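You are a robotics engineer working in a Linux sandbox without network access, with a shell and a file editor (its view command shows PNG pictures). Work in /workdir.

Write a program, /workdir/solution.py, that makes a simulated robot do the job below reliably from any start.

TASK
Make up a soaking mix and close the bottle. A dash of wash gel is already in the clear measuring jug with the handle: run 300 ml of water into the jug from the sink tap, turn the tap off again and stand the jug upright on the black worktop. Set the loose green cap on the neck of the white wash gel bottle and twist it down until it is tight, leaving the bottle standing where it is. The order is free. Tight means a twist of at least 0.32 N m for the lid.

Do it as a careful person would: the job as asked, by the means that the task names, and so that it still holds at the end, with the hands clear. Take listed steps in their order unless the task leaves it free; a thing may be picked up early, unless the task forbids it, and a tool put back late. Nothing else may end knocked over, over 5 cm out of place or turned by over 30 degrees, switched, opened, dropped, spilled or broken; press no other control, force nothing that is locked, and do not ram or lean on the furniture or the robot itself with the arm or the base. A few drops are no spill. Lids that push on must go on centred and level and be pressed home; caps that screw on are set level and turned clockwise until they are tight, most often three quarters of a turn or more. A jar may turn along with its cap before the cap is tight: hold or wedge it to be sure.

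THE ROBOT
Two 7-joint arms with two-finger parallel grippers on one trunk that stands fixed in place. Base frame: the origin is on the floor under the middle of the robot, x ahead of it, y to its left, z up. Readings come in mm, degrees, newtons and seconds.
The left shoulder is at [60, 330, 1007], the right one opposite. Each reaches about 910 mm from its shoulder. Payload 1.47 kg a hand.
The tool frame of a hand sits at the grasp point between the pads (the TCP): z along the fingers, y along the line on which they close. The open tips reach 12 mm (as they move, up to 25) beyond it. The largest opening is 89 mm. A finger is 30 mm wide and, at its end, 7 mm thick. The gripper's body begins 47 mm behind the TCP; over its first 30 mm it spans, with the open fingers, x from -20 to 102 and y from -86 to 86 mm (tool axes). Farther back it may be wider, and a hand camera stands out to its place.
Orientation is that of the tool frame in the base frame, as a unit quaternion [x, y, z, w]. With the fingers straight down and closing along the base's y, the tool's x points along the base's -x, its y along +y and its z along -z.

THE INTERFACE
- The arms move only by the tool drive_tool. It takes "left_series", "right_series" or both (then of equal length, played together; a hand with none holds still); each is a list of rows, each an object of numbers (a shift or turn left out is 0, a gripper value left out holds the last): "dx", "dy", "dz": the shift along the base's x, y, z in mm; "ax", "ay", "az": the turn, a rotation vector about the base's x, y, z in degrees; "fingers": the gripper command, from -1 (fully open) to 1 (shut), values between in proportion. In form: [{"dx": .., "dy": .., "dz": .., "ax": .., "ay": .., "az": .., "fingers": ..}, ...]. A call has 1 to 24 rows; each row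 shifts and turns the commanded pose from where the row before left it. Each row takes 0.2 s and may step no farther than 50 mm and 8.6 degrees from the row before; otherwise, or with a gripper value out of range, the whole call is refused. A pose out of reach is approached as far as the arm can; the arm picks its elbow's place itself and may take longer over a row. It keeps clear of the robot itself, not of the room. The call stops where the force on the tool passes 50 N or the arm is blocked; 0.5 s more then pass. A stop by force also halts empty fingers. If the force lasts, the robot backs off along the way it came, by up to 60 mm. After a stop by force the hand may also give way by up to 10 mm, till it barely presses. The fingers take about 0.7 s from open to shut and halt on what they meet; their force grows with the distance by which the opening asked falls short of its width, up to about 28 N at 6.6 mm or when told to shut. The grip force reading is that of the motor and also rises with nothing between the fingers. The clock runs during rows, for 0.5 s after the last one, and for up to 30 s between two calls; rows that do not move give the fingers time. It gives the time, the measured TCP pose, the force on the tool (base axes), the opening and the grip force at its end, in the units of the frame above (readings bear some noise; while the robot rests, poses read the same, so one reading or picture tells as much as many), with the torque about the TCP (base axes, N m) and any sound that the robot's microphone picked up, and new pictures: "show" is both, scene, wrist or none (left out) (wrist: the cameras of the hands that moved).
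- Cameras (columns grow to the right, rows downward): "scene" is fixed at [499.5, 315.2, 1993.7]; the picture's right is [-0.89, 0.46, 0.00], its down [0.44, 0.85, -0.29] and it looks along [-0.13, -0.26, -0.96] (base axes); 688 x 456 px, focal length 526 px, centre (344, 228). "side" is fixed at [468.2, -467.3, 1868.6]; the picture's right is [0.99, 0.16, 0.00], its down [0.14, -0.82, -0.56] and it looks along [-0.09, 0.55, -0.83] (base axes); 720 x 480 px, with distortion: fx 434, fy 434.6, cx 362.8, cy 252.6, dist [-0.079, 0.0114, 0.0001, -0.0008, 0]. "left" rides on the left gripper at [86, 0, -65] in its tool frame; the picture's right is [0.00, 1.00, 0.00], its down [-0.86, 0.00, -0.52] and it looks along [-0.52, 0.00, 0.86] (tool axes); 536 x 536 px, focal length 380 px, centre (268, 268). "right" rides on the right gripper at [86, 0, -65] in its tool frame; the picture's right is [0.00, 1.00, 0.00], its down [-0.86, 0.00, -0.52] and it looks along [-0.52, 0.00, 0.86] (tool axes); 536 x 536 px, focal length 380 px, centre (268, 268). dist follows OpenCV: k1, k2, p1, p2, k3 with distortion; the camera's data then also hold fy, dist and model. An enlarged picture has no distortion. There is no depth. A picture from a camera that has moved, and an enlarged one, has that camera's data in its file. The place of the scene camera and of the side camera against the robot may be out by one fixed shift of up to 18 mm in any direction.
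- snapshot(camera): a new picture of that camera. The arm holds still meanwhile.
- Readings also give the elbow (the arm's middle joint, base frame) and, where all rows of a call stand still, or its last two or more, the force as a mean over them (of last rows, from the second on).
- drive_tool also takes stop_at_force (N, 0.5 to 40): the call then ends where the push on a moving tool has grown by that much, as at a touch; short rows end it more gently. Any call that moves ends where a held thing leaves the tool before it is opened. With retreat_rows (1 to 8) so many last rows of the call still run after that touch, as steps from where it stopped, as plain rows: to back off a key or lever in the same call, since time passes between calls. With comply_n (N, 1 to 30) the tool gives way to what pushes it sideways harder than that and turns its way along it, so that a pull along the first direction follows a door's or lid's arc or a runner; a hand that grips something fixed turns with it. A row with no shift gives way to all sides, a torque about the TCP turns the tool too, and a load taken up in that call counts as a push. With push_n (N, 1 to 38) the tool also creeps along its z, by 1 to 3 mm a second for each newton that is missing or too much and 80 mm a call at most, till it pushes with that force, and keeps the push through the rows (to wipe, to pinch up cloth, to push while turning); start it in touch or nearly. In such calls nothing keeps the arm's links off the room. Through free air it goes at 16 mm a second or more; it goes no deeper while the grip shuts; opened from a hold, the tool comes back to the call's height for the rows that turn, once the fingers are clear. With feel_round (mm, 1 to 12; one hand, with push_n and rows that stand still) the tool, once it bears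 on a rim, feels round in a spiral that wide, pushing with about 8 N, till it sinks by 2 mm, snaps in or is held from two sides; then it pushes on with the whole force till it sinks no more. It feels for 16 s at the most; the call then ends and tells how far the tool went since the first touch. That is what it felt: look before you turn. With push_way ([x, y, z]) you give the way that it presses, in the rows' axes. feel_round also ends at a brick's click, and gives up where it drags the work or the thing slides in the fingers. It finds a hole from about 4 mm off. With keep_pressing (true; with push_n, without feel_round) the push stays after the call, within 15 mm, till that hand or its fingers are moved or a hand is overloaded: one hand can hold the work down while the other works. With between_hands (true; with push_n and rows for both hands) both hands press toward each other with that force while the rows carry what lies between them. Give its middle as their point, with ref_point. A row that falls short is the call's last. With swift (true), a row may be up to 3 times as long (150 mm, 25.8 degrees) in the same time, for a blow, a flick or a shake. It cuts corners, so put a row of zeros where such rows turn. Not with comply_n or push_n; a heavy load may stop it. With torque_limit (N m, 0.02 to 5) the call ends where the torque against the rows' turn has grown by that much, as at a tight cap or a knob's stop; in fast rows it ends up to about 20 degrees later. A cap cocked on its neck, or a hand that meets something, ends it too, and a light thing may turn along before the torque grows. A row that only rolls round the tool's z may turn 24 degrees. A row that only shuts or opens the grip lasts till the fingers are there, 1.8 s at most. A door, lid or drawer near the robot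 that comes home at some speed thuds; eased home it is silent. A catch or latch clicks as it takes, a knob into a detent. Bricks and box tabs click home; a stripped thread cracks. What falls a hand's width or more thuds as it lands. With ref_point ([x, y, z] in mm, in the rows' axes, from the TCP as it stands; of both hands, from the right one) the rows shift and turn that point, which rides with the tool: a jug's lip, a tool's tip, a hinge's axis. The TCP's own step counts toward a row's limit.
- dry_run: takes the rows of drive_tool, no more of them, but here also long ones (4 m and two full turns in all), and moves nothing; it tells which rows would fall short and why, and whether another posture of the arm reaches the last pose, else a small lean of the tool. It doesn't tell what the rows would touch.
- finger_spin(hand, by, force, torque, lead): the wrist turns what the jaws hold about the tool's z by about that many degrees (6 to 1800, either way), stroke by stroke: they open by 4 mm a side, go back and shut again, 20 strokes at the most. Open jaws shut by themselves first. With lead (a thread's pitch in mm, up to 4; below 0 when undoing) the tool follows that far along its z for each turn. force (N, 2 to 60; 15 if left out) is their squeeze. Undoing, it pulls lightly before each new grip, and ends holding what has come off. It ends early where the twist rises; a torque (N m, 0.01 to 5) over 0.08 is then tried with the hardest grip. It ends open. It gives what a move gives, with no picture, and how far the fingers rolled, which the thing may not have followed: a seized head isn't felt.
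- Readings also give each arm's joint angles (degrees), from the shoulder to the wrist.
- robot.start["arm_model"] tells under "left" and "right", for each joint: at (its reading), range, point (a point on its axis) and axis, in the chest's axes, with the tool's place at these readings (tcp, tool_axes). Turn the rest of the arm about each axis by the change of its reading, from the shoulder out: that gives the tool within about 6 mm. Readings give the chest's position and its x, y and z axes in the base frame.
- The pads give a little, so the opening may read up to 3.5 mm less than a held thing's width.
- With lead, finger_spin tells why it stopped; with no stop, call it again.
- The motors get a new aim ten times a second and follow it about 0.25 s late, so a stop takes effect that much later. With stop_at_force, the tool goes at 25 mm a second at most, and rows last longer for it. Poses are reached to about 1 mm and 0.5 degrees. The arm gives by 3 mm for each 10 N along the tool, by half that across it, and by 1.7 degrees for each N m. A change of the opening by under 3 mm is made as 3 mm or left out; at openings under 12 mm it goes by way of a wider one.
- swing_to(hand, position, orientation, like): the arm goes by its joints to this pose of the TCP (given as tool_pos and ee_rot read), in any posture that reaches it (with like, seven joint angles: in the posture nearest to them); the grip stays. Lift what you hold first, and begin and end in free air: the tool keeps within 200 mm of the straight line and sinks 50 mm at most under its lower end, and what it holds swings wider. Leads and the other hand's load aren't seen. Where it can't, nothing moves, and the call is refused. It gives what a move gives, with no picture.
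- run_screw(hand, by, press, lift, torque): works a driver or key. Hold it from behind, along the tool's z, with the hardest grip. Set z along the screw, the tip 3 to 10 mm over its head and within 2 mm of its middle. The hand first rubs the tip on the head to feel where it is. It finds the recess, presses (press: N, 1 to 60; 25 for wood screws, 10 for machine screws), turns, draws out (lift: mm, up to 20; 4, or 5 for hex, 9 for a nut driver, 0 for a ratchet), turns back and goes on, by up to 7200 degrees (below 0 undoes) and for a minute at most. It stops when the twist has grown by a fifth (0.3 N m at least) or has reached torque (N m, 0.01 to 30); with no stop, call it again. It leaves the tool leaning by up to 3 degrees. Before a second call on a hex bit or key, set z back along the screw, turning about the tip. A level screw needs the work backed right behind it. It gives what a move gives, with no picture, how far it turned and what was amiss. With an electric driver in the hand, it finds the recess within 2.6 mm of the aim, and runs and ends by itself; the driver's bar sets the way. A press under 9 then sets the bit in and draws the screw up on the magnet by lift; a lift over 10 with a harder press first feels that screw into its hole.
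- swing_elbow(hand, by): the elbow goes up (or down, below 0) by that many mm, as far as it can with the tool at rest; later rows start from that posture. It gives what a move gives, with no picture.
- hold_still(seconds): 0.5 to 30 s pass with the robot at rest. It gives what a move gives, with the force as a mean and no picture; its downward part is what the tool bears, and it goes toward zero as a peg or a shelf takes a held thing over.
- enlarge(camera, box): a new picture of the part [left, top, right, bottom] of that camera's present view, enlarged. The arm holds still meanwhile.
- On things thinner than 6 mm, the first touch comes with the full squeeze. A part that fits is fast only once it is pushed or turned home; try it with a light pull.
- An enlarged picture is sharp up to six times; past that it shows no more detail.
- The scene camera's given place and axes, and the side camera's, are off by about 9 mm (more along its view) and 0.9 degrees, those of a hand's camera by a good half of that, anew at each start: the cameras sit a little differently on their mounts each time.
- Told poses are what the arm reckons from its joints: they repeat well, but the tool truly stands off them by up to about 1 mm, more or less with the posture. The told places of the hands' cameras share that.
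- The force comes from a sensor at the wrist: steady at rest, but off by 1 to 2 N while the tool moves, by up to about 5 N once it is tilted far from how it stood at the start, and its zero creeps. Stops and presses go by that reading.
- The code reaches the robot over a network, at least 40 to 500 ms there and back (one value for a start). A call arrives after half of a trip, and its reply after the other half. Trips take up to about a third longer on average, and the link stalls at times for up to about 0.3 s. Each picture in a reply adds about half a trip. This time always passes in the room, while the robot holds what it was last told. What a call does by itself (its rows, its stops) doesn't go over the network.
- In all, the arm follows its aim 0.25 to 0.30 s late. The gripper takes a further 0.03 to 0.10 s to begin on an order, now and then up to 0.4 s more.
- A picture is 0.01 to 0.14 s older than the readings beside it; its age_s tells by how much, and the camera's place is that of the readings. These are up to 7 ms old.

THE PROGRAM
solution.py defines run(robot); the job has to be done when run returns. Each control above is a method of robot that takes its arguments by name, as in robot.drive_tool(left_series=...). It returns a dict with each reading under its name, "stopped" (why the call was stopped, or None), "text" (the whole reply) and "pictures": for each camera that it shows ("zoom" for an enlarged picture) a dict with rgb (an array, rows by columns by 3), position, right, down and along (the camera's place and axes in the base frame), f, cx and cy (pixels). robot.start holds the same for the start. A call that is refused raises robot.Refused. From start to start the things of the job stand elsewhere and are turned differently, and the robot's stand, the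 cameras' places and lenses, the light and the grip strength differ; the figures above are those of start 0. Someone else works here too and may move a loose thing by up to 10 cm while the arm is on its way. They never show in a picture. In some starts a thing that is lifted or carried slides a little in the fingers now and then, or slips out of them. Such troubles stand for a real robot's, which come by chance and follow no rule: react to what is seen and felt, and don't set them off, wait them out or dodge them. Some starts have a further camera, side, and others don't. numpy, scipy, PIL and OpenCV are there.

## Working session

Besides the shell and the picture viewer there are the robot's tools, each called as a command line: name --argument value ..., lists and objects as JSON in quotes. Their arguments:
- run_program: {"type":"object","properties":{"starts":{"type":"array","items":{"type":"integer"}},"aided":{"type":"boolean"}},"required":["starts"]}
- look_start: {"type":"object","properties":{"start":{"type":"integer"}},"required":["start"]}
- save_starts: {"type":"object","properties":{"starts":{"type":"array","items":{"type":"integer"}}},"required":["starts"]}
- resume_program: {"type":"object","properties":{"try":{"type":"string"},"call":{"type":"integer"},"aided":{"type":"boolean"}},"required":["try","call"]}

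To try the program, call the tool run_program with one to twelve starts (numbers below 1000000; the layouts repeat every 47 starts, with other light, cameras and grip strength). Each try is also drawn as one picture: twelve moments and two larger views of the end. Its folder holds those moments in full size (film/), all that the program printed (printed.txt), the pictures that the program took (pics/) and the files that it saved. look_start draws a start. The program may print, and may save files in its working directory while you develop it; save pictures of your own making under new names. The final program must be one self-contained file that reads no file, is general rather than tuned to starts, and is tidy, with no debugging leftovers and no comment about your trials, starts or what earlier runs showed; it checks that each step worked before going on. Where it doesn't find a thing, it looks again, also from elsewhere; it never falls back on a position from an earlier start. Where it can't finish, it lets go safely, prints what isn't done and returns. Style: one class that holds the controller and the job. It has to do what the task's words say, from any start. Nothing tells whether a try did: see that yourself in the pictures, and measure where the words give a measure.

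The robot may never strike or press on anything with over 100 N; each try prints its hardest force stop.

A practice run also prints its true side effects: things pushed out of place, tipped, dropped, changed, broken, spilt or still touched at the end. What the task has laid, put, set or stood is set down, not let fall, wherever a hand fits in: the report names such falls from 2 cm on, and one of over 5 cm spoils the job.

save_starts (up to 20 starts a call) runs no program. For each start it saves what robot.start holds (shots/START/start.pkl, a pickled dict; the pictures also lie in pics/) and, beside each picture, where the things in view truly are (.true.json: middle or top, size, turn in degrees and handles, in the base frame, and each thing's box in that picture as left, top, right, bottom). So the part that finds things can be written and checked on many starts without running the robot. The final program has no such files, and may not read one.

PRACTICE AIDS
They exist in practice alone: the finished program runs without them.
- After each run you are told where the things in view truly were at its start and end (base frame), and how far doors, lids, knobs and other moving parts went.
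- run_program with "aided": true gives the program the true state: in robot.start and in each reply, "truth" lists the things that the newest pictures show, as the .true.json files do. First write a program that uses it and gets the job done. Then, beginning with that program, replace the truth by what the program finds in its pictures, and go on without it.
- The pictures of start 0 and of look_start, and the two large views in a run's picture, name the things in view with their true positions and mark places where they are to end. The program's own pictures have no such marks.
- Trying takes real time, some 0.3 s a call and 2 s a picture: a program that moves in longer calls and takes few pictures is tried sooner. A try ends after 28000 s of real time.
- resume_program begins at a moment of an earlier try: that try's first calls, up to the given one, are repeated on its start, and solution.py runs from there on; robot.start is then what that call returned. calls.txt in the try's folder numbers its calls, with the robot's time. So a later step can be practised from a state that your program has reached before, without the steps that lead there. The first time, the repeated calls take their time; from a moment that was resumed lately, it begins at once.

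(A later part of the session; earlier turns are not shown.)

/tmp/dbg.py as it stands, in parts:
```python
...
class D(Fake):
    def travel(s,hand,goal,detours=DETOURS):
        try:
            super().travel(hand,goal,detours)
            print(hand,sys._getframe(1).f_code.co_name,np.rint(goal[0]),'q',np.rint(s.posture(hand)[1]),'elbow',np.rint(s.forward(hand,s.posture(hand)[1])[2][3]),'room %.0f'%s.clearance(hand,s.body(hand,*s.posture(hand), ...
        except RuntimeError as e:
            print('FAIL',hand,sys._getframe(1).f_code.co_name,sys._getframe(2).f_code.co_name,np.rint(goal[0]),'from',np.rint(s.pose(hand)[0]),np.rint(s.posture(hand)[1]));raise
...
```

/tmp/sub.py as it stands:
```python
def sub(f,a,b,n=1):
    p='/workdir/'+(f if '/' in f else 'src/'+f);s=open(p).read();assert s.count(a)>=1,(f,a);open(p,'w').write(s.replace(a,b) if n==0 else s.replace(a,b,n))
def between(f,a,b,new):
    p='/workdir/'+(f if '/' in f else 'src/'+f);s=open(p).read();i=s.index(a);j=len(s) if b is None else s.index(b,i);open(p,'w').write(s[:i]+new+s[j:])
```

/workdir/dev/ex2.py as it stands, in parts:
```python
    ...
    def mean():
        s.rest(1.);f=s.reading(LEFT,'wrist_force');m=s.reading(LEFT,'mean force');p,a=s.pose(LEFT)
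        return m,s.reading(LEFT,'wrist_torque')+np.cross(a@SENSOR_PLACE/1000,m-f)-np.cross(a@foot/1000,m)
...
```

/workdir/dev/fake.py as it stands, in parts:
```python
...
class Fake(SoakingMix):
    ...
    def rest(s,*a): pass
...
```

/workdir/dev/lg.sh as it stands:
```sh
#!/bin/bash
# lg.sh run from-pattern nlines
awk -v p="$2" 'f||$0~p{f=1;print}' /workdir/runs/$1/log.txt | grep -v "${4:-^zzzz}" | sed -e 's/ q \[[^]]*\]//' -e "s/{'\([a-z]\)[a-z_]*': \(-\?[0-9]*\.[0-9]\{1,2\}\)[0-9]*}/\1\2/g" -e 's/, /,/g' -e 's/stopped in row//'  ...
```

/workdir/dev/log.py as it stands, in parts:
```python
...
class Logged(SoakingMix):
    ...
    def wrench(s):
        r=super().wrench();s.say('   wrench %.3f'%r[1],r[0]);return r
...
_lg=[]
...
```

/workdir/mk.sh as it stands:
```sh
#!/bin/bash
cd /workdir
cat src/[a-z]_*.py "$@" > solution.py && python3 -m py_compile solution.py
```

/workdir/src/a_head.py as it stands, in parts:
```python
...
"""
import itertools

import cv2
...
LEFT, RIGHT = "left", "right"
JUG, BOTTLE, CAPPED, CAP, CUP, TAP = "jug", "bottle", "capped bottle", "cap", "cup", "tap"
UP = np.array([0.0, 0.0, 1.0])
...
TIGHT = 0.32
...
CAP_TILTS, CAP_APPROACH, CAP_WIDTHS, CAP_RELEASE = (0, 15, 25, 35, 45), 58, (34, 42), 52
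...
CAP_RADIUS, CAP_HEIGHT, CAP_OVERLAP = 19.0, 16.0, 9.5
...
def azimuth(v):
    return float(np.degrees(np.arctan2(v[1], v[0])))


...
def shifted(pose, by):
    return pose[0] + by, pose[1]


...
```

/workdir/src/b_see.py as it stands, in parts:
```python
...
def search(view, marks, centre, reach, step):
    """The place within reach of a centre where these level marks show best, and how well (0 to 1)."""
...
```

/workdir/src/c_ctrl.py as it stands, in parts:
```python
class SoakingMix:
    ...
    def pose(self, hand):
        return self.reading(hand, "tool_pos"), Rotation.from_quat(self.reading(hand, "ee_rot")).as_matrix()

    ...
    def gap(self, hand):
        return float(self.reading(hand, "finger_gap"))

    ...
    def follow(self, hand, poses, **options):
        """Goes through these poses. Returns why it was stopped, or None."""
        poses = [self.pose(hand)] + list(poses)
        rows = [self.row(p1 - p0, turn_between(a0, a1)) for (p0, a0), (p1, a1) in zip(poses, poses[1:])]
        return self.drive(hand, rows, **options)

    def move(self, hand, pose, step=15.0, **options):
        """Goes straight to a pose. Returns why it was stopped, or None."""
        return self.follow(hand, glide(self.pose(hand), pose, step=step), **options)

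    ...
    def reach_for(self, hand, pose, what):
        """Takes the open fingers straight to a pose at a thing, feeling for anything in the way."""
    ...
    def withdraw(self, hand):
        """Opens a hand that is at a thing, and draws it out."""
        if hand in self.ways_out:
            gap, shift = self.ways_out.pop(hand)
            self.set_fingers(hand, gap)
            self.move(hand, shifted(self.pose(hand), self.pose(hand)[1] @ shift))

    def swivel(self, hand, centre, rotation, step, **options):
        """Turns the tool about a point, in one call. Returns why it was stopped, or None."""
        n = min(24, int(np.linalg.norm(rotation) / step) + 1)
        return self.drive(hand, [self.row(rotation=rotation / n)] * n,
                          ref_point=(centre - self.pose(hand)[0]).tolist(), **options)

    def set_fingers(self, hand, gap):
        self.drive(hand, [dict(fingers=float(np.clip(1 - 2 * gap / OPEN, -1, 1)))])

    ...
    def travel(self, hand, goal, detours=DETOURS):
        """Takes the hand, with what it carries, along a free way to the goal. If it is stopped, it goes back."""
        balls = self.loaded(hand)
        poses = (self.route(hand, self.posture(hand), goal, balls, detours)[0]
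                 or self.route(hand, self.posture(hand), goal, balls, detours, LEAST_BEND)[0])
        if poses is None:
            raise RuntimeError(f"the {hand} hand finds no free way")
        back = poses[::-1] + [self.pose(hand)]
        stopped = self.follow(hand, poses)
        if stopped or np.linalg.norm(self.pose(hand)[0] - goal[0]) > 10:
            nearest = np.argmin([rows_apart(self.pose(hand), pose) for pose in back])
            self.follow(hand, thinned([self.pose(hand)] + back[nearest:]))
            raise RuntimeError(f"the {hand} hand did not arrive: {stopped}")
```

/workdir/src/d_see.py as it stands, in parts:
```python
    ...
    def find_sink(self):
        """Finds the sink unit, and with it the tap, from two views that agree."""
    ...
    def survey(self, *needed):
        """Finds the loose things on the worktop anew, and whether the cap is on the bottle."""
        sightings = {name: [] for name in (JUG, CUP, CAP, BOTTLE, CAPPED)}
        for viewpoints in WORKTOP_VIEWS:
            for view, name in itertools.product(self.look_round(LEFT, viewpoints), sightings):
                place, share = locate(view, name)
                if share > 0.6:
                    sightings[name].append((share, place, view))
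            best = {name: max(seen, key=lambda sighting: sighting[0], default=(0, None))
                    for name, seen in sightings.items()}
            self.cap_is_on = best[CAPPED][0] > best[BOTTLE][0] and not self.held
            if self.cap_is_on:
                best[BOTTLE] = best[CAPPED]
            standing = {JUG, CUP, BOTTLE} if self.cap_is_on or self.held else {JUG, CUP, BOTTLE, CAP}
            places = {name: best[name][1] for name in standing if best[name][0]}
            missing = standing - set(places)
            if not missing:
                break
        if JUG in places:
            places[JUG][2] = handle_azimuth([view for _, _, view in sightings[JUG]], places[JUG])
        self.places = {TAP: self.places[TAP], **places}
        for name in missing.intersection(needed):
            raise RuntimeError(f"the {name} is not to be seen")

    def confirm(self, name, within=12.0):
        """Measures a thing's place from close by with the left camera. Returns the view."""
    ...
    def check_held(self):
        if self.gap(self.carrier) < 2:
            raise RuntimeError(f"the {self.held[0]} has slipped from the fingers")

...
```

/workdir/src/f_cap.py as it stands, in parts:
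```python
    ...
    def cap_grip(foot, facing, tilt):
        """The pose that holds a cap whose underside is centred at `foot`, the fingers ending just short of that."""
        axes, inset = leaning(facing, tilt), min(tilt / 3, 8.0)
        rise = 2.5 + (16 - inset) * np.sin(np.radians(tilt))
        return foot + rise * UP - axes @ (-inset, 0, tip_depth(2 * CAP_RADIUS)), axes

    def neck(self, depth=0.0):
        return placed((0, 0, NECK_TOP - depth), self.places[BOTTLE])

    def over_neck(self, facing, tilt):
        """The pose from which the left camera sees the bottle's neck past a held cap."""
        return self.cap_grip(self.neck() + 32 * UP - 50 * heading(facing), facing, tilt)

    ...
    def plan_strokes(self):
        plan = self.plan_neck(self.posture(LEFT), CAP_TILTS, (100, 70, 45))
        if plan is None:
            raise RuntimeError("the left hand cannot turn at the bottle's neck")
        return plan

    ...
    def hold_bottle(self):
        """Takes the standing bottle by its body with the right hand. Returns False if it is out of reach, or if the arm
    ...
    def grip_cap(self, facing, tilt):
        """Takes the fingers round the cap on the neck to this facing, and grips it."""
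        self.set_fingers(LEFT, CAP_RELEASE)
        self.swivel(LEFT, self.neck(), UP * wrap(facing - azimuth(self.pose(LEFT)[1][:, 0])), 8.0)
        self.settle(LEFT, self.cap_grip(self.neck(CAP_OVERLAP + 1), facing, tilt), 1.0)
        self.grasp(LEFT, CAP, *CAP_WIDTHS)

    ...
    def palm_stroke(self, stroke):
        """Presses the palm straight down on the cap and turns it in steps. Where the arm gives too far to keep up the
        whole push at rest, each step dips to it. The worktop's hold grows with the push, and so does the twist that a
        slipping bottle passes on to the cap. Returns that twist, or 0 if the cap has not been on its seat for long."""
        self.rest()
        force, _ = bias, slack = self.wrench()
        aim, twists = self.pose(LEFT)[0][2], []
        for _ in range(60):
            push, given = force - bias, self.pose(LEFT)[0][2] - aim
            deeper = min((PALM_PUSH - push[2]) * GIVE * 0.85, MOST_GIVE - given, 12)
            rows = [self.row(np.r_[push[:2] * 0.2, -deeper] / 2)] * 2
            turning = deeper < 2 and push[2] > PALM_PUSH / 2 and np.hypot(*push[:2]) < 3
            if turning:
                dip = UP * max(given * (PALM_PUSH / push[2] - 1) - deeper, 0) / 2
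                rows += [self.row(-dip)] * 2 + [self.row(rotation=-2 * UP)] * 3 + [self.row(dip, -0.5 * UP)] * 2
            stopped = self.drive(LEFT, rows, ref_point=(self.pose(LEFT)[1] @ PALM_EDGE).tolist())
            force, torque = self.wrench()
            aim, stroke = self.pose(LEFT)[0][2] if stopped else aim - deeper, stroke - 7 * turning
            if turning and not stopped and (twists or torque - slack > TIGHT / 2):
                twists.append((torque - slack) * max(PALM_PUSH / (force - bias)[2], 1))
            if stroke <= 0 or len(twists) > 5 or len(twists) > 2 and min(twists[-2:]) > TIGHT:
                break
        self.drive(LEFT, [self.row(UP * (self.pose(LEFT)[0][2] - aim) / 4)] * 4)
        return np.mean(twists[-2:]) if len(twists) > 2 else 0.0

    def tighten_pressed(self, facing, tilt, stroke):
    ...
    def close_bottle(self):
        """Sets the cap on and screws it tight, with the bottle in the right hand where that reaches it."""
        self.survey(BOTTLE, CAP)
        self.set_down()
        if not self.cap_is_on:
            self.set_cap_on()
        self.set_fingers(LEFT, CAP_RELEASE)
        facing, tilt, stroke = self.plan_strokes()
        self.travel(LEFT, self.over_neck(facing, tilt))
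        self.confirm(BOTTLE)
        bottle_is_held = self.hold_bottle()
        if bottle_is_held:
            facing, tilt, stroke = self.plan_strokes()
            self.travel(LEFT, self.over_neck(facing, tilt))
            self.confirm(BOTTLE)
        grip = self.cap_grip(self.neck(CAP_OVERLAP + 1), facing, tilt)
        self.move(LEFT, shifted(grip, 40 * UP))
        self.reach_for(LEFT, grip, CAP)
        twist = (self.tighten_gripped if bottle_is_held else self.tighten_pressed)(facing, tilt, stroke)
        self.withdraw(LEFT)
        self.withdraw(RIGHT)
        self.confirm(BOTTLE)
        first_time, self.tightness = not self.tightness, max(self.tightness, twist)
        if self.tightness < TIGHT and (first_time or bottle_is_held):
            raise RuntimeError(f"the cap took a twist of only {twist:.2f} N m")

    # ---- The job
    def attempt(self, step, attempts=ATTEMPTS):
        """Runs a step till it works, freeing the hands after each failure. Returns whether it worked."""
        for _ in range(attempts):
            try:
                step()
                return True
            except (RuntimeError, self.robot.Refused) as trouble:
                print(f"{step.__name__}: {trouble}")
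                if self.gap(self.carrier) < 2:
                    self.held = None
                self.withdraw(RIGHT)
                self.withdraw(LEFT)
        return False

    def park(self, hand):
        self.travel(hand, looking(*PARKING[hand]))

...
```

```bash
cd /workdir && dev/lg.sh 034_start144 '>> tighten_pressed' 170 'settled\|align' | cut -c1-130
```

```text
>> tighten_pressed
>> run_cap_down
 247.7 l n=1 f-0.17 [625.0,459.2,1137.1] F [-0.2,0.4,-0.3] T [-0.06,-0.03,-0.02] g 52.4 0.0 
 248.8 l n=1 [625.0,459.2,1137.1] F [0.1,0.3,-0.2] T [-0.04,0.0,-0.02] g 52.4 0.0 
 250.9 l n=1 f1.0 [625.0,459.2,1137.0] F [0.0,-0.1,-0.4] T [-0.05,0.01,-0.01] g 37.1 27.9 
 252.2 l n=2 [624.4,459.0,1136.8] F [0.0,0.0,12.0] T [-0.06,0.33,-0.05] g 37.1 27.8 
 260.9 l n=23 t0.09 [624.4,461.9,1135.9] F [0.5,0.0,10.3] T [-0.19,0.08,-0.01] g 37.1 27.7 
 262.9 l n=1 [625.0,461.7,1136.4] F [0.1,-0.1,-1.2] T [0.0,0.0,-0.02] g 37.1 27.3 
 265.0 l n=1 f-0.17 [625.2,461.3,1136.7] F [0.0,-0.3,-0.4] T [0.04,-0.03,-0.02] g 52.4 0.0 
 268.5 l n=13 [624.3,459.6,1137.3] F [0.1,0.1,-0.8] T [0.0,-0.02,-0.01] g 52.4 0.1 
 270.3 l n=1 f1.0 [624.2,459.9,1137.5] F [0.1,0.3,-0.3] T [-0.05,-0.01,-0.03] g 37.1 27.9 
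 271.6 l n=2 [623.9,459.8,1137.4] F [0.2,0.0,12.4] T [-0.02,0.29,-0.01] g 37.1 27.7 
 277.9 l n=23 t0.09 [624.9,462.9,1136.6] F [0.3,1.2,11.4] T [-0.01,-0.03,0.01] g 37.1 27.8 
 279.0 l n=1 [625.5,462.0,1136.4] F [0.8,0.6,-0.2] T [0.13,-0.21,0.01] g 37.1 27.8 
 280.3 l n=1 f-0.17 [625.6,461.1,1136.4] F [-0.1,-0.2,-0.2] T [0.03,-0.02,-0.02] g 52.0 0.0 
 283.8 l n=13 [624.2,460.4,1137.2] F [0.1,0.0,-0.2] T [0.01,-0.01,-0.01] g 52.4 0.1 
 284.9 l n=1 [624.3,459.1,1137.0] F [0.0,0.2,-0.3] T [-0.03,-0.01,-0.02] g 52.0 0.1 
 286.8 l n=1 f1.0 [624.6,459.0,1137.1] F [0.2,-0.1,-0.4] T [-0.01,-0.05,-0.02] g 36.7 27.3 
 288.1 l n=2 [624.3,458.7,1137.0] F [0.4,0.0,12.0] T [0.01,0.21,-0.02] g 36.7 27.3 
 291.0 l n=6 t0.09 [623.2,459.9,1136.8] F [-0.1,0.7,11.7] T [-0.06,0.16,-0.01] g 36.7 27.6 
 292.1 l n=1 [623.5,459.9,1136.8] F [0.5,0.7,-0.2] T [0.01,-0.16,-0.02] g 36.7 27.5 
<< run_cap_down False cpu 0.1 water 298.8
 293.4 l n=1 f-0.18 [623.7,459.9,1137.3] F [0.1,0.3,-0.4] T [-0.03,0.0,-0.05] g 52.0 0.1 
 294.9 l n=3 [622.5,459.9,1176.7] F [0.1,0.3,-0.4] T [-0.04,-0.01,-0.04] g 52.0 0.0 
 296.4 l n=1 f-1.0 [622.6,459.7,1176.7] F [0.1,0.4,-0.3] T [-0.05,-0.01,-0.04] g 88.7 0.1 
>> plan_palm
<< plan_palm (54.95503423895487,12,84) cpu 0.0 water 298.8
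 297.9 l n=3 [632.5,470.8,1160.5] F [-0.3,-0.1,-0.2] T [0.02,-0.06,-0.03] g 88.7 0.1 
 PIC 26 []
 locate capped bottle [627.9 464.3 0. ] 0.75
 303.9 l n=16 s6.0 [643.6,487.8,1085.9] F [-0.2,0.1,-0.3] T [-0.03,-0.05,-0.03] g 88.7 0.0 
>> palm_stroke
 wrench -0.019 [-0.07 0.12 -0.37]
 306.5 l n=2 [643.8,488.3,1079.7] F [-0.6,0.3,6.6] T [-0.16,0.11,-0.07] g 88.7 0.1 
 wrench -0.051 [-0.6 0.3 6.6]
 307.8 l n=2 [644.3,488.1,1079.4] F [-2.2,-0.3,19.7] T [-0.33,0.36,-0.05] g 88.7 0.0 
 wrench -0.003 [-2.2 -0.3 19.7]
 309.1 l n=2 [644.4,488.1,1079.0] F [-0.5,0.2,33.9] T [-0.55,0.82,-0.03] g 88.7 0.1 
 wrench -0.015 [-0.5 0.2 33.9]
 310.4 l n=2 [644.5,488.0,1078.9] F [-1.3,0.2,41.0] T [-0.64,1.01,-0.04] g 88.7 0.1 
 wrench -0.006 [-1.3 0.2 41. ]
 313.0 l n=9 [647.3,485.6,1078.9] F [-0.8,0.4,40.8] T [-0.54,1.06,-0.01] g 88.7 0.0 
 wrench 0.015 [-0.8 0.4 40.8]
 315.8 l n=9 [649.8,483.3,1078.7] F [3.8,1.5,40.6] T [-0.57,1.23,0.05] g 88.7 0.0 
 wrench 0.011 [ 3.8 1.5 40.6]
 317.1 l n=2 [649.9,483.3,1078.7] F [-0.9,0.1,40.6] T [-0.48,1.06,0.0] g 88.7 0.1 
 wrench 0.019 [-0.9 0.1 40.6]
 319.9 l n=9 [652.0,480.5,1078.9] F [1.5,-0.2,40.3] T [-0.38,1.16,0.02] g 88.7 0.1 
 wrench -0.009 [ 1.5 -0.2 40.3]
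 322.5 l n=9 [654.0,477.9,1078.9] F [2.2,0.2,39.9] T [-0.33,1.21,0.02] g 88.7 0.1 
 wrench -0.005 [ 2.2 0.2 39.9]
 325.2 l n=9 [656.0,474.8,1078.8] F [-1.9,-0.3,39.0] T [-0.29,1.02,0.06] g 88.7 0.1 
 wrench 0.072 [-1.9 -0.3 39. ]
 327.9 l n=9 [656.6,471.3,1078.7] F [2.1,-0.8,38.9] T [-0.23,1.16,0.32] g 88.7 0.2 
 wrench 0.282 [ 2.1 -0.8 38.9]
 330.6 l n=9 [657.7,467.9,1078.9] F [-1.1,-0.7,38.8] T [-0.08,1.03,0.28] g 88.7 0.1 
 wrench 0.263 [-1.1 -0.7 38.8]
 333.3 l n=9 [657.4,464.1,1078.8] F [1.0,-0.5,39.3] T [-0.07,1.15,0.32] g 88.7 0.1 
 wrench 0.305 [ 1. -0.5 39.3]
 335.0 l n=4 [655.8,463.3,1079.3] F [0.8,0.1,1.1] T [0.0,0.09,-0.04] g 88.7 0.1 
<< palm_stroke 0.349710293447658 cpu 0.1 water 298.8
<< tighten_pressed 0.349710293447658 cpu 0.3 water 298.8
 336.1 l n=1 f-0.99 [655.6,463.4,1079.3] F [0.6,-0.1,1.3] T [0.02,0.08,-0.04] g 88.7 0.1 
 338.2 l n=6 [635.3,463.1,1152.2] F [0.1,0.2,-0.5] T [-0.04,0.01,-0.05] g 88.7 0.1 
 PIC 27 []
 locate capped bottle [628.7 462.6 0. ] 0.68
<< close_bottle None cpu 3.0 water 298.8
>> clear_hands
>> set_down
<< set_down None cpu 0.0 water 298.8
 342.9 l n=9 [385.8,381.8,1317.7] F [0.2,0.3,-0.5] T [-0.05,-0.01,-0.09] g 88.7 0.0 
 343.9 r n=1 [543.9,-229.6,1322.5] F [-0.1,-1.7,-0.4] T [0.13,-0.04,0.25] g 61.5 0.0 
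<< clear_hands None cpu 0.0 water 298.8
```

```bash
cd /workdir && cat > dev/rel.py <<'E'
import re,sys
# lines: run bottle0 bottle1 lid1
for l in sys.stdin:
    if not l.strip(): continue
    r,b0,b1,l1=l.split();t=open(f'/workdir/runs/{r}/log.txt').read()
    f0,tilt,f1=eval(re.findall(r'<< plan_cap (\(.*?\)) cpu',t.replace('np.float64',''))[-1])
    lid0=-90+f1-f0
    rel=((lid0-float(l1))-(float(b0)-float(b1)))%360
    tw=re.findall(r'<< (tighten_\w+) ([\d.]+)',t)
    print(r,'rel %.1f'%rel,'bottle turn %d'%(float(b1)-float(b0)),'tilt',tilt,[(a[8:],b[:4]) for a,b in tw],re.findall(r'<< plan_palm \([\d.-]+, (\d+, \d+)\)',t))
E
python3 dev/rel.py <<'E'
033_start94 64 64 5
033_start95 172 158 -4
033_start96 19 20 42
033_start97 72 58 18
033_start98 -175 -176 37
033_start99 -59 -60 -5
033_start100 37 23 27
033_start101 -15 -15 31
033_start102 -131 -132 -22
033_start104 57 57 -148
033_start105 65 51 -19
034_start106 64 47 -52
034_start107 -148 -148 -10
034_start108 75 75 -5
034_start109 44 43 -2
034_start110 -64 -63 6
034_start111 161 161 38
034_start112 159 121 -30
034_start113 153 152 16
034_start141 64 64 9
034_start142 172 158 -5
034_start143 19 20 44
034_start144 72 53 12
E
```

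```text
033_start94 rel 264.3 bottle turn 0 tilt 0 [('gripped', '0.56')] []
033_start95 rel 258.3 bottle turn -14 tilt 0 [('pressed', '0.41')] ['12, 84']
033_start96 rel 264.4 bottle turn 1 tilt 45 [('gripped', '0.51')] []
033_start97 rel 257.5 bottle turn -14 tilt 15 [('pressed', '0.38')] ['12, 84']
033_start98 rel 260.7 bottle turn -1 tilt 0 [('gripped', '0.50')] []
033_start99 rel 257.8 bottle turn -1 tilt 0 [('gripped', '0.42')] []
033_start100 rel 258.7 bottle turn -14 tilt 15 [('pressed', '0.44')] ['22, 84']
033_start101 rel 259.8 bottle turn 0 tilt 0 [('gripped', '0.46')] []
033_start102 rel 261.0 bottle turn -1 tilt 15 [('gripped', '0.43')] []
033_start104 rel 263.4 bottle turn 0 tilt 15 [('gripped', '0.51')] []
033_start105 rel 258.7 bottle turn -14 tilt 0 [('pressed', '0.37')] ['12, 84']
034_start106 rel 258.9 bottle turn -17 tilt 15 [('pressed', '0.39')] ['12, 84']
034_start107 rel 261.7 bottle turn 0 tilt 0 [('gripped', '0.46')] []
034_start108 rel 258.8 bottle turn 0 tilt 15 [('gripped', '0.42')] []
034_start109 rel 258.2 bottle turn -1 tilt 0 [('gripped', '0.46')] []
034_start110 rel 261.8 bottle turn 1 tilt 45 [('gripped', '0.46')] []
034_start111 rel 262.1 bottle turn 0 tilt 0 [('gripped', '0.51')] []
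034_start112 rel 266.4 bottle turn -38 tilt 25 [('pressed', '0.40')] ['22, 49', '22, 49']
034_start113 rel 263.4 bottle turn -1 tilt 0 [('gripped', '0.51')] []
034_start141 rel 260.1 bottle turn 0 tilt 0 [('gripped', '0.47')] []
034_start142 rel 259.1 bottle turn -14 tilt 0 [('pressed', '0.36')] ['12, 84']
034_start143 rel 262.4 bottle turn 1 tilt 45 [('gripped', '0.48')] []
034_start144 rel 258.3 bottle turn -19 tilt 15 [('pressed', '0.34')] ['12, 84']
```

```bash
cd /workdir && cat dev/cap_only.py; cat > dev/palm_check.py <<'E'


def run(robot):
    j=Logged(robot);_lg.append(j)
    j.find_sink();j.park(RIGHT)
    j.may_hold_bottle=False
    j.close_bottle()
    def tr(tag):
        r=robot.snapshot(camera='left');t={x['name']:x for x in r['truth']}
        print(tag,[(k[:6],v.get('centre'),v.get('yaw')) for k,v in t.items() if 'lid' in k or 'bottle' in k])
    print('palm twist',j.tightness);tr('after palm')
    j.may_hold_bottle=True
    j.set_fingers(LEFT,CAP_RELEASE)
    facing,tilt,stroke=j.plan_strokes();j.travel(LEFT,j.over_neck(facing,tilt));j.confirm(BOTTLE)
    if not j.hold_bottle(): return
    facing,tilt,stroke=j.plan_strokes();j.travel(LEFT,j.over_neck(facing,tilt));j.confirm(BOTTLE)
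    grip=j.cap_grip(j.neck(CAP_OVERLAP+1),facing,tilt)
    j.move(LEFT,shifted(grip,40*UP));j.reach_for(LEFT,grip,CAP);j.rest();z=j.wrench()[1]
    j.grip_cap(facing,tilt);j.rest();tr('gripped %.3f'%(j.wrench()[1]-z))
    for _ in range(14):
        j.swivel(LEFT,j.neck(),-UP*1.5,4.0);j.rest();w=j.wrench()[1]-z
        tr('step %.1f tw %.3f'%(azimuth(j.pose(LEFT)[1][:,0]),w))
        if w>0.62: break
    j.withdraw(LEFT);j.withdraw(RIGHT)
E
./mk.sh dev/log.py dev/palm_check.py
```

```text
def run(robot):
    j=Logged(robot);_lg.append(j)
    j.attempt(j.find_sink);print(j.attempt(j.close_bottle));j.attempt(j.clear_hands,2);print('twist',j.tightness)
```

run_program --starts '[101,111,141]' --aided true

```text
start 101: the program ran to its end; ended at 270 s after 168 calls; force stops 0; side effects: none; picture: runs/035_start101/film.png
truly, at the start (base frame, mm): measuring jug middle [353.0, 121.0, 985.0], turned 87.0 degrees; wash gel bottle middle [435.0, 445.0, 1019.0], turned -15.0 degrees; lid middle [520.0, 300.0, 928.0], turned -90.0 degrees
truly, at the end (base frame, mm): measuring jug middle [353.0, 121.0, 985.0], turned 87.0 degrees; wash gel bottle middle [434.0, 446.0, 1019.0], turned -26.0 degrees; lid middle [434.0, 446.0, 1113.0], turned 10.0 degrees; dosing cup middle [700.0, 192.0, 955.0], turned -90.0 degrees
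truly, parts that move: sink tap turns from 0 (shut) to 50 (open) degrees: -0 at the start, -0 to -0 on the way, -0 at the end
palm twist 0.37052409114107465
after palm [('wash g', [433.0, 446.0, 1019.0], -26.0), ('lid', [433.0, 446.0, 1114.0], 21.0)]
gripped -0.000 [('wash g', [433.0, 446.0, 1019.0], -26.0), ('lid', [433.0, 446.0, 1114.0], 21.0)]
step 66.1 tw 0.300 [('wash g', [433.0, 446.0, 1019.0], -26.0), ('lid', [433.0, 446.0, 1114.0], 20.0)]
step 64.9 tw 0.460 [('wash g', [433.0, 446.0, 1019.0], -27.0), ('lid', [433.0, 446.0, 1114.0], 19.0)]
step 63.8 tw 0.500 [('wash g', [433.0, 446.0, 1019.0], -27.0), ('lid', [433.0, 446.0, 1114.0], 18.0)]
step 62.2 tw 0.480 [('wash g', [433.0, 446.0, 1019.0], -27.0), ('lid', [433.0, 446.0, 1114.0], 17.0)]
step 60.6 tw 0.530 [('wash g', [433.0, 446.0, 1019.0], -27.0), ('lid', [433.0, 446.0, 1114.0], 15.0)]
step 59.2 tw 0.540 [('wash g', [433.0, 446.0, 1019.0], -27.0), ('lid', [433.0, 446.0, 1114.0], 14.0)]
step 57.4 tw 0.550 [('wash g', [433.0, 446.0, 1019.0], -27.0), ('lid', [433.0, 446.0, 1114.0], 12.0)]
step 56.2 tw 0.510 [('wash g', [433.0, 446.0, 1019.0], -27.0), ('lid', [433.0, 446.0, 1114.0], 12.0)]
step 54.5 tw 0.500 [('wash g', [433.0, 446.0, 1019.0], -27.0), ('lid', [433.0, 447.0, 1114.0], 10.0)]
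step 53.1 tw 0.520 [('wash g', [433.0, 446.0, 1019.0], -27.0), ('lid', [433.0, 447.0, 1114.0], 9.0)]
step 51.6 tw 0.550 [('wash g', [433.0, 446.0, 1019.0], -27.0), ('lid', [433.0, 447.0, 1114.0], 9.0)]
step 50.2 tw 0.620 [('wash g', [433.0, 446.0, 1019.0], -27.0), ('lid', [433.0, 446.0, 1114.0], 9.0)]

start 111: the program ran to its end; ended at 221 s after 167 calls; force stops 0; side effects: none; picture: runs/035_start111/film.png
truly, at the start (base frame, mm): measuring jug middle [441.0, -11.0, 985.0], turned -11.0 degrees; black worktop top [630.0, 600.0, 920.0], turned -90.0 degrees; wash gel bottle middle [461.0, 306.0, 1019.0], turned 161.0 degrees
truly, at the end (base frame, mm): measuring jug middle [441.0, -11.0, 985.0], turned -11.0 degrees; black worktop top [630.0, 600.0, 920.0], turned -90.0 degrees; wash gel bottle middle [458.0, 304.0, 1019.0], turned 151.0 degrees; lid middle [458.0, 304.0, 1113.0], turned 24.0 degrees; dosing cup middle [711.0, 150.0, 955.0], turned -90.0 degrees
truly, parts that move: sink tap turns from 0 (shut) to 50 (open) degrees: -0 at the start, -0 to -0 on the way, -0 at the end
palm twist 0.40588295864888474
after palm [('wash g', [459.0, 305.0, 1019.0], 152.0), ('lid', [459.0, 305.0, 1114.0], 36.0)]
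gripped -0.020 [('wash g', [459.0, 305.0, 1019.0], 152.0), ('lid', [459.0, 305.0, 1114.0], 36.0)]
step 45.8 tw 0.370 [('wash g', [459.0, 305.0, 1019.0], 151.0), ('lid', [459.0, 305.0, 1114.0], 36.0)]
step 44.5 tw 0.440 [('wash g', [459.0, 305.0, 1019.0], 151.0), ('lid', [459.0, 305.0, 1114.0], 34.0)]
step 43.0 tw 0.480 [('wash g', [459.0, 305.0, 1019.0], 151.0), ('lid', [459.0, 305.0, 1114.0], 33.0)]
step 41.6 tw 0.490 [('wash g', [459.0, 305.0, 1019.0], 151.0), ('lid', [459.0, 305.0, 1114.0], 32.0)]
step 39.8 tw 0.410 [('wash g', [459.0, 305.0, 1019.0], 151.0), ('lid', [459.0, 305.0, 1114.0], 30.0)]
step 38.6 tw 0.510 [('wash g', [459.0, 305.0, 1019.0], 150.0), ('lid', [459.0, 305.0, 1114.0], 29.0)]
step 37.0 tw 0.520 [('wash g', [459.0, 305.0, 1019.0], 150.0), ('lid', [459.0, 305.0, 1114.0], 28.0)]
step 35.7 tw 0.540 [('wash g', [459.0, 305.0, 1019.0], 150.0), ('lid', [459.0, 305.0, 1114.0], 27.0)]
step 34.0 tw 0.551 [('wash g', [459.0, 305.0, 1019.0], 150.0), ('lid', [458.0, 305.0, 1114.0], 26.0)]
step 32.8 tw 0.531 [('wash g', [458.0, 305.0, 1019.0], 150.0), ('lid', [458.0, 306.0, 1114.0], 25.0)]
step 31.0 tw 0.511 [('wash g', [459.0, 305.0, 1019.0], 150.0), ('lid', [458.0, 306.0, 1114.0], 24.0)]
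step 29.7 tw 0.501 [('wash g', [459.0, 305.0, 1019.0], 150.0), ('lid', [458.0, 306.0, 1114.0], 23.0)]
step 28.2 tw 0.561 [('wash g', [459.0, 304.0, 1019.0], 150.0), ('lid', [458.0, 305.0, 1114.0], 23.0)]
step 26.6 tw 0.581 [('wash g', [459.0, 304.0, 1019.0], 150.0), ('lid', [458.0, 305.0, 1114.0], 23.0)]

start 141: the program ran to its end; ended at 214 s after 164 calls; force stops 0; side effects: none; picture: runs/035_start141/film.png
truly, at the start (base frame, mm): measuring jug middle [523.0, 69.0, 985.0], turned 83.0 degrees; black worktop top [580.0, 650.0, 920.0], turned -90.0 degrees; wash gel bottle middle [402.0, 340.0, 1019.0], turned 64.0 degrees; dosing cup middle [563.0, 200.0, 955.0], turned -90.0 degrees; lid middle [520.0, 350.0, 928.0], turned -90.0 degrees
truly, at the end (base frame, mm): measuring jug middle [523.0, 69.0, 985.0], turned 83.0 degrees; black worktop top [580.0, 650.0, 920.0], turned -90.0 degrees; wash gel bottle middle [400.0, 341.0, 1019.0], turned 52.0 degrees; lid middle [400.0, 341.0, 1113.0], turned -13.0 degrees; dosing cup middle [563.0, 200.0, 955.0], turned -90.0 degrees
truly, parts that move: sink tap turns from 0 (shut) to 50 (open) degrees: -0 at the start, -0 to -0 on the way, -0 at the end
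palm twist 0.4040892791484796
after palm [('wash g', [400.0, 341.0, 1019.0], 52.0), ('lid', [400.0, 341.0, 1114.0], -3.0)]
gripped 0.000 [('wash g', [400.0, 341.0, 1019.0], 52.0), ('lid', [400.0, 341.0, 1114.0], -3.0)]
step 51.1 tw 0.440 [('wash g', [400.0, 341.0, 1019.0], 52.0), ('lid', [400.0, 341.0, 1114.0], -4.0)]
step 49.9 tw 0.480 [('wash g', [400.0, 341.0, 1019.0], 52.0), ('lid', [400.0, 342.0, 1114.0], -5.0)]
step 48.2 tw 0.470 [('wash g', [400.0, 341.0, 1019.0], 52.0), ('lid', [400.0, 342.0, 1114.0], -6.0)]
step 46.5 tw 0.490 [('wash g', [401.0, 341.0, 1019.0], 51.0), ('lid', [400.0, 341.0, 1114.0], -7.0)]
step 45.3 tw 0.490 [('wash g', [401.0, 341.0, 1019.0], 51.0), ('lid', [400.0, 341.0, 1114.0], -7.0)]
step 43.9 tw 0.510 [('wash g', [401.0, 341.0, 1019.0], 51.0), ('lid', [401.0, 341.0, 1114.0], -8.0)]
step 42.3 tw 0.470 [('wash g', [401.0, 341.0, 1019.0], 51.0), ('lid', [401.0, 341.0, 1114.0], -9.0)]
step 40.6 tw 0.479 [('wash g', [401.0, 341.0, 1019.0], 51.0), ('lid', [401.0, 341.0, 1114.0], -10.0)]
step 39.2 tw 0.489 [('wash g', [401.0, 341.0, 1019.0], 51.0), ('lid', [400.0, 341.0, 1114.0], -11.0)]
step 37.7 tw 0.510 [('wash g', [401.0, 341.0, 1019.0], 51.0), ('lid', [400.0, 341.0, 1114.0], -12.0)]
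step 36.1 tw 0.570 [('wash g', [401.0, 341.0, 1019.0], 51.0), ('lid', [400.0, 341.0, 1114.0], -14.0)]
step 35.1 tw 0.570 [('wash g', [401.0, 341.0, 1019.0], 51.0), ('lid', [401.0, 341.0, 1114.0], -14.0)]
step 33.5 tw 0.689 [('wash g', [401.0, 341.0, 1019.0], 51.0), ('lid', [400.0, 341.0, 1114.0], -15.0)]
```

```bash
cd /workdir && python3 - <<'E'
exec(open('/tmp/sub.py').read())
sub('src/f_cap.py','''        return np.mean(twists[-2:]) if len(twists) > 2 else 0.0
''','''        if len(twists) > 2:
            return np.mean(twists[-2:])
        return twists[-1] if twists and twists[-1] > 1.25 * TIGHT else 0.0
''')
sub('src/f_cap.py',"Returns that twist, or 0 if the cap has not been on its seat for long.","Returns that twist, or 0 if the stroke ends before it is known.")
E
python3 - <<'E'
import glob,re,json,numpy as np,collections
by=collections.defaultdict(list)
for f in sorted(glob.glob('/workdir/runs/0[23]*/log.txt')):
    st=int(re.search(r'start(\d+)',f)[1]);t=open(f).read()
    m=re.search(r'<< survey (\{.*\})',t)
    if m and t.startswith('>> find_sink'):
        try: by[st%47].append((f.split('/')[-2],eval(m[1])))
        except Exception as e: pass
for k in sorted(by):
    med={n:np.median([p[n][:2] for _,p in by[k] if n in p],0) for n in('jug','cap','bottle','cup') if any(n in p for _,p in by[k])}
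    out=[(r,n,np.rint(p[n][:2]-med[n]).tolist()) for r,p in by[k] for n in med if n in p and np.linalg.norm(p[n][:2]-med[n])>6]
    print(k,len(by[k]),out)
E
```

```text
0 6 []
1 5 []
2 4 []
3 6 []
4 4 []
5 3 []
6 4 []
7 4 []
8 4 []
9 3 []
10 3 []
11 2 []
12 3 []
13 3 []
14 2 []
15 2 []
16 2 []
17 3 []
18 3 []
19 3 [('031_start66', 'jug', [331.0, 328.0]), ('031_start66', 'cap', [-8.0, 36.0])]
```

```bash
cd /workdir && python3 - <<'E'
exec(open('/tmp/sub.py').read())
sub('src/c_ctrl.py','''        stopped = self.follow(hand, poses)
        if stopped or''','''        stopped = self.follow(hand, poses)
        self.check_held()
        if stopped or''')
sub('src/d_see.py','''        if self.gap(self.carrier) < 2:
            raise RuntimeError(f"the {self.held[0]} has slipped from the fingers")
''','''        if self.held and self.gap(self.carrier) < 2:
            name, self.held = self.held[0], None
            raise RuntimeError(f"the {name} has slipped from the fingers")
''')
sub('src/f_cap.py','''                if self.gap(self.carrier) < 2:
                    self.held = None
''','')
sub('src/d_see.py','''            standing = {JUG, CUP, BOTTLE} if self.cap_is_on or self.held else {JUG, CUP, BOTTLE, CAP}
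''','''            standing = {JUG, CUP, BOTTLE, CAP} - {self.held[0] if self.held else CAP if self.cap_is_on else None}
''')
E
grep -n "self.held" src/*.py | cut -c1-170
```

```text
src/c_ctrl.py:19:        self.held = None        # what is carried: its name, where it stood, and the pose that took it
src/c_ctrl.py:228:        return np.r_[balls, jug_balls(*self.held[1:])] if hand == LEFT and self.held and self.held[0] == JUG else balls
src/d_see.py:60:            self.cap_is_on = best[CAPPED][0] > best[BOTTLE][0] and not self.held
src/d_see.py:63:            standing = {JUG, CUP, BOTTLE, CAP} - {self.held[0] if self.held else CAP if self.cap_is_on else None}
src/d_see.py:85:        _, place, grip = self.held
src/d_see.py:93:        view, expected = self.view(LEFT, *self.picture(LEFT)), self.held_pose(JUG_TOP - 1)
src/d_see.py:100:        centre, radius = self.held_pose(level)[0], surface_radius(level)
src/d_see.py:108:        foot, axes = shifted(self.held_pose(WORKTOP), -sag * UP)
src/d_see.py:121:        self.held, self.carrier = (name, self.places.pop(name), self.pose(LEFT)), LEFT
src/d_see.py:125:        if self.held and self.gap(self.carrier) < 2:
src/d_see.py:126:            name, self.held = self.held[0], None
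src/d_see.py:137:        (name, place, grip), hand, stands = self.held, self.carrier, []
src/d_see.py:156:        if not self.held:
src/d_see.py:158:        name, hand, release = self.held[0], self.carrier, self.gap(self.carrier) + 22
src/d_see.py:164:        self.places[name], self.held = place, None
src/e_jug.py:110:        before, under = self.under_spout(*self.held[1:], side, facing, twist)
src/f_cap.py:65:        self.held, self.carrier = (CAP, np.zeros(3), self.cap_grip(WORKTOP * UP, 0, 0)), RIGHT
src/f_cap.py:105:                self.held, self.cap_is_on, self.cap_turn = None, True, 0.0
```

```bash
cd /workdir && python3 - <<'E'
exec(open('/tmp/sub.py').read())
sub('src/f_cap.py','''                self.withdraw(RIGHT)
                self.withdraw(LEFT)
        return False
''','''                self.withdraw(RIGHT)
                self.withdraw(LEFT)
                with contextlib.suppress(RuntimeError):
                    self.park(RIGHT)
        return False
''')
sub('src/a_head.py','import itertools\n','import contextlib\nimport itertools\n')
sub('src/d_see.py','''            standing = {JUG, CUP, BOTTLE, CAP} - {self.held[0] if self.held else CAP if self.cap_is_on else None}
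''','''            standing = {JUG, CUP, BOTTLE} if self.cap_is_on else {JUG, CUP, BOTTLE, CAP}
            if self.held:
                standing.remove(self.held[0])
''')
E
./mk.sh dev/log.py; OMP_NUM_THREADS=1 python3 dev/fake.py 0 10
```

```text
[('jug t40', 10), ('held', 6), ('turn t0 s100', 4), ('cap t25', 3), ('cap t0', 3), ('turn t15 s100', 3), ('cap t15', 3), ('turn t25 s70', 2), ('palm t22 s49', 2), ('palm t12 s84', 2), ('cap t45', 1), ('turn t25 s45', 1)]
dist [ 763.   966.  1223.7 1500. ] cpu [ 2.75  7.39 11.8 ]
```

run_program --starts '[20,21,22,23,24,25,26,27,28,29,30,31]'

```text
start 20: the program ran to its end; ended at 378 s after 180 calls; force stops 0; side effects: none; picture: runs/036_start20/film.png
truly, at the start (base frame, mm): measuring jug middle [560.0, 81.0, 985.0], turned 92.0 degrees; black worktop top [680.0, 650.0, 920.0], turned -90.0 degrees; wash gel bottle middle [732.0, 274.0, 1019.0], turned 88.0 degrees; tumble dryer power key middle [404.0, 173.0, 808.0], slid to -0.0 (shut 0.0, open 3.0); lid middle [620.0, 350.0, 928.0], turned -90.0 degrees
truly, at the end (base frame, mm): measuring jug middle [486.0, 502.0, 985.0], turned 159.0 degrees; black worktop top [680.0, 650.0, 920.0], turned -90.0 degrees; wash gel bottle middle [730.0, 275.0, 1019.0], turned 87.0 degrees; lid middle [730.0, 275.0, 1114.0], turned 0.0 degrees; sink tap middle [824.0, -283.0, 997.0], turned to -0.0 degrees (shut 0.0, open 50.0)
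truly, parts that move: tumble dryer power key slides from 0 (shut) to 3 (open) mm: -0 at the start, -0 to -0 on the way, -0 at the end; sink tap turns from 0 (shut) to 50 (open) degrees: -0 at the start, -0 to -0 on the way, -0 at the end
Water in the jug: 299 ml. Twist on the cap: 0.51 N m.

start 21: the program ran to its end; ended at 284 s after 169 calls; force stops 0; side effects: none; picture: runs/036_start21/film.png
truly, at the start (base frame, mm): measuring jug middle [535.0, 134.0, 985.0], turned 105.0 degrees; black worktop top [630.0, 700.0, 920.0], turned -90.0 degrees; wash gel bottle middle [670.0, 183.0, 1019.0], turned -127.0 degrees; lid middle [570.0, 400.0, 928.0], turned -90.0 degrees
truly, at the end (base frame, mm): measuring jug middle [454.0, 232.0, 985.0], turned 134.0 degrees; black worktop top [630.0, 700.0, 920.0], turned -90.0 degrees; wash gel bottle middle [669.0, 185.0, 1019.0], turned -127.0 degrees; lid middle [669.0, 185.0, 1114.0], turned -12.0 degrees; sink tap middle [774.0, -233.0, 997.0], turned to -0.0 degrees (shut 0.0, open 50.0)
truly, parts that move: sink tap turns from 0 (shut) to 50 (open) degrees: -0 at the start, -0 to -0 on the way, -0 at the end
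Water in the jug: 300 ml. Twist on the cap: 0.47 N m.

start 22: the program ran to its end; ended at 371 s after 219 calls; force stops 0; side effects: none; picture: runs/036_start22/film.png
truly, at the start (base frame, mm): measuring jug middle [504.0, 61.0, 985.0], turned 126.0 degrees; black worktop top [630.0, 600.0, 920.0], turned -90.0 degrees; wash gel bottle middle [744.0, 357.0, 1019.0], turned 138.0 degrees; lid middle [570.0, 300.0, 928.0], turned -90.0 degrees; tumble dryer power key middle [354.0, 123.0, 808.0], slid to -0.0 (shut 0.0, open 3.0)
truly, at the end (base frame, mm): measuring jug middle [673.0, 90.0, 985.0], turned 157.0 degrees; black worktop top [630.0, 600.0, 920.0], turned -90.0 degrees; wash gel bottle middle [742.0, 355.0, 1019.0], turned 73.0 degrees; lid middle [742.0, 355.0, 1114.0], turned -49.0 degrees; sink tap middle [774.0, -333.0, 997.0], turned to -0.0 degrees (shut 0.0, open 50.0); navy iron cord middle [779.0, 4.0, 1609.0]
truly, parts that move: tumble dryer power key slides from 0 (shut) to 3 (open) mm: -0 at the start, -0 to -0 on the way, -0 at the end; sink tap turns from 0 (shut) to 50 (open) degrees: -0 at the start, -0 to 0.4 on the way, -0 at the end
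close_bottle: the cap took a twist of only 0.27 N m
Water in the jug: 297 ml. Twist on the cap: 0.43 N m.

start 23: the program ran to its end; ended at 314 s after 179 calls; force stops 0; side effects: none; picture: runs/036_start23/film.png
truly, at the start (base frame, mm): measuring jug middle [586.0, 147.0, 985.0], turned -114.0 degrees; wash gel bottle middle [418.0, 162.0, 1019.0], turned 114.0 degrees; lid middle [520.0, 350.0, 928.0], turned -90.0 degrees
truly, at the end (base frame, mm): measuring jug middle [625.0, 127.0, 985.0], turned -20.0 degrees; wash gel bottle middle [418.0, 162.0, 1019.0], turned 114.0 degrees; lid middle [418.0, 162.0, 1114.0], turned -17.0 degrees; sink tap middle [724.0, -283.0, 997.0], turned to -0.0 degrees (shut 0.0, open 50.0); laundry soap bar middle [755.0, -385.0, 969.0], turned -95.0 degrees; navy iron cord middle [729.0, 54.0, 1609.0]
truly, parts that move: sink tap turns from 0 (shut) to 50 (open) degrees: -0 at the start, -0 to 0.5 on the way, -0 at the end
Water in the jug: 299 ml. Twist on the cap: 0.45 N m.

start 24: the program ran to its end; ended at 287 s after 173 calls; force stops 0; side effects: none; picture: runs/036_start24/film.png
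truly, at the start (base frame, mm): measuring jug middle [632.0, 37.0, 985.0], turned -88.0 degrees; wash gel bottle middle [475.0, 187.0, 1019.0], turned -36.0 degrees; dosing cup middle [641.0, 200.0, 955.0], turned -90.0 degrees; lid middle [570.0, 350.0, 928.0], turned -90.0 degrees; tumble dryer power key middle [354.0, 174.0, 808.0], slid to -0.0 (shut 0.0, open 3.0)
truly, at the end (base frame, mm): measuring jug middle [804.0, 333.0, 985.0], turned 0.0 degrees; wash gel bottle middle [475.0, 186.0, 1019.0], turned -36.0 degrees; lid middle [475.0, 186.0, 1114.0], turned -22.0 degrees; sink tap middle [774.0, -283.0, 997.0], turned to -0.0 degrees (shut 0.0, open 50.0)
truly, parts that move: tumble dryer power key slides from 0 (shut) to 3 (open) mm: -0 at the start, -0 to -0 on the way, -0 at the end; sink tap turns from 0 (shut) to 50 (open) degrees: -0 at the start, -0 to -0 on the way, -0 at the end
Water in the jug: 299 ml. Twist on the cap: 0.50 N m.

start 25: the program ran to its end; ended at 298 s after 166 calls; force stops 0; side effects: none; picture: runs/036_start25/film.png
truly, at the start (base frame, mm): measuring jug middle [547.0, 23.0, 985.0], turned -1.0 degrees; black worktop top [630.0, 650.0, 920.0], turned -90.0 degrees; wash gel bottle middle [541.0, 190.0, 1019.0], turned -156.0 degrees
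truly, at the end (base frame, mm): measuring jug middle [795.0, 349.0, 985.0], turned 48.0 degrees; black worktop top [630.0, 650.0, 920.0], turned -90.0 degrees; wash gel bottle middle [541.0, 191.0, 1019.0], turned -156.0 degrees; lid middle [541.0, 191.0, 1114.0], turned -10.0 degrees; sink tap middle [774.0, -283.0, 997.0], turned to -0.0 degrees (shut 0.0, open 50.0)
truly, parts that move: sink tap turns from 0 (shut) to 50 (open) degrees: -0 at the start, -0 to 0.5 on the way, -0 at the end
Water in the jug: 302 ml. Twist on the cap: 0.49 N m.

start 26: the program ran to its end; ended at 282 s after 168 calls; force stops 0; side effects: none; picture: runs/036_start26/film.png
truly, at the start (base frame, mm): measuring jug middle [636.0, 48.0, 985.0], turned -165.0 degrees; wash gel bottle middle [477.0, 72.0, 1019.0], turned -83.0 degrees; lid middle [570.0, 350.0, 928.0], turned -90.0 degrees
truly, at the end (base frame, mm): measuring jug middle [752.0, 371.0, 985.0], turned -171.0 degrees; wash gel bottle middle [477.0, 73.0, 1019.0], turned -83.0 degrees; lid middle [477.0, 73.0, 1114.0], turned 7.0 degrees; sink tap middle [774.0, -283.0, 997.0], turned to -0.0 degrees (shut 0.0, open 50.0)
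truly, parts that move: sink tap turns from 0 (shut) to 50 (open) degrees: -0 at the start, -0 to 0.2 on the way, -0 at the end
Water in the jug: 303 ml. Twist on the cap: 0.46 N m.

start 27: the program ran to its end; ended at 334 s after 166 calls; force stops 0; side effects: none; picture: runs/036_start27/film.png
truly, at the start (base frame, mm): measuring jug middle [673.0, 45.0, 985.0], turned -21.0 degrees; wash gel bottle middle [456.0, 197.0, 1019.0], turned -166.0 degrees; lid middle [620.0, 300.0, 928.0], turned -90.0 degrees
truly, at the end (base frame, mm): measuring jug middle [644.0, 93.0, 985.0], turned 30.0 degrees; wash gel bottle middle [456.0, 199.0, 1019.0], turned -166.0 degrees; lid middle [456.0, 199.0, 1114.0], turned -6.0 degrees; sink tap middle [824.0, -333.0, 997.0], turned to -0.0 degrees (shut 0.0, open 50.0)
truly, parts that move: sink tap turns from 0 (shut) to 50 (open) degrees: -0 at the start, -0 to -0 on the way, -0 at the end
Water in the jug: 299 ml. Twist on the cap: 0.45 N m.

start 28: the program ran to its end; ended at 300 s after 169 calls; force stops 0; side effects: none; picture: runs/036_start28/film.png
truly, at the start (base frame, mm): measuring jug middle [422.0, 198.0, 985.0], turned -168.0 degrees; wash gel bottle middle [432.0, 359.0, 1019.0], turned -137.0 degrees
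truly, at the end (base frame, mm): measuring jug middle [479.0, 121.0, 985.0], turned -144.0 degrees; wash gel bottle middle [431.0, 357.0, 1019.0], turned -138.0 degrees; lid middle [431.0, 357.0, 1114.0], turned 11.0 degrees; sink tap middle [774.0, -283.0, 997.0], turned to -0.0 degrees (shut 0.0, open 50.0)
truly, parts that move: sink tap turns from 0 (shut) to 50 (open) degrees: -0 at the start, -0 to -0 on the way, -0 at the end
Water in the jug: 301 ml. Twist on the cap: 0.46 N m.

start 29: the program ran to its end; ended at 278 s after 170 calls; force stops 0; side effects: none; picture: runs/036_start29/film.png
truly, at the start (base frame, mm): measuring jug middle [443.0, 68.0, 985.0], turned 83.0 degrees; black worktop top [630.0, 650.0, 920.0], turned -90.0 degrees; wash gel bottle middle [478.0, 394.0, 1019.0], turned 131.0 degrees
truly, at the end (base frame, mm): measuring jug middle [493.0, 152.0, 985.0], turned 109.0 degrees; black worktop top [630.0, 650.0, 920.0], turned -90.0 degrees; wash gel bottle middle [478.0, 394.0, 1019.0], turned 132.0 degrees; lid middle [478.0, 394.0, 1114.0], turned -76.0 degrees; sink tap middle [774.0, -283.0, 997.0], turned to -0.0 degrees (shut 0.0, open 50.0)
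truly, parts that move: sink tap turns from 0 (shut) to 50 (open) degrees: -0 at the start, -0 to -0 on the way, -0 at the end
Water in the jug: 300 ml. Twist on the cap: 0.51 N m.

start 30: the program ran to its end; ended at 298 s after 183 calls; force stops 0; side effects: none; picture: runs/036_start30/film.png
truly, at the start (base frame, mm): measuring jug middle [657.0, 56.0, 985.0], turned -150.0 degrees; black worktop top [680.0, 650.0, 920.0], turned -90.0 degrees; wash gel bottle middle [596.0, 222.0, 1019.0], turned -81.0 degrees
truly, at the end (base frame, mm): measuring jug middle [721.0, 136.0, 985.0], turned 163.0 degrees; black worktop top [680.0, 650.0, 920.0], turned -90.0 degrees; wash gel bottle middle [599.0, 219.0, 1019.0], turned -82.0 degrees; lid middle [599.0, 219.0, 1114.0], turned -12.0 degrees; sink tap middle [824.0, -283.0, 997.0], turned to -0.0 degrees (shut 0.0, open 50.0)
truly, parts that move: sink tap turns from 0 (shut) to 50 (open) degrees: -0 at the start, -0 to 0.1 on the way, -0 at the end
Water in the jug: 300 ml. Twist on the cap: 0.46 N m.

start 31: the simulator could not run this start; take another
```

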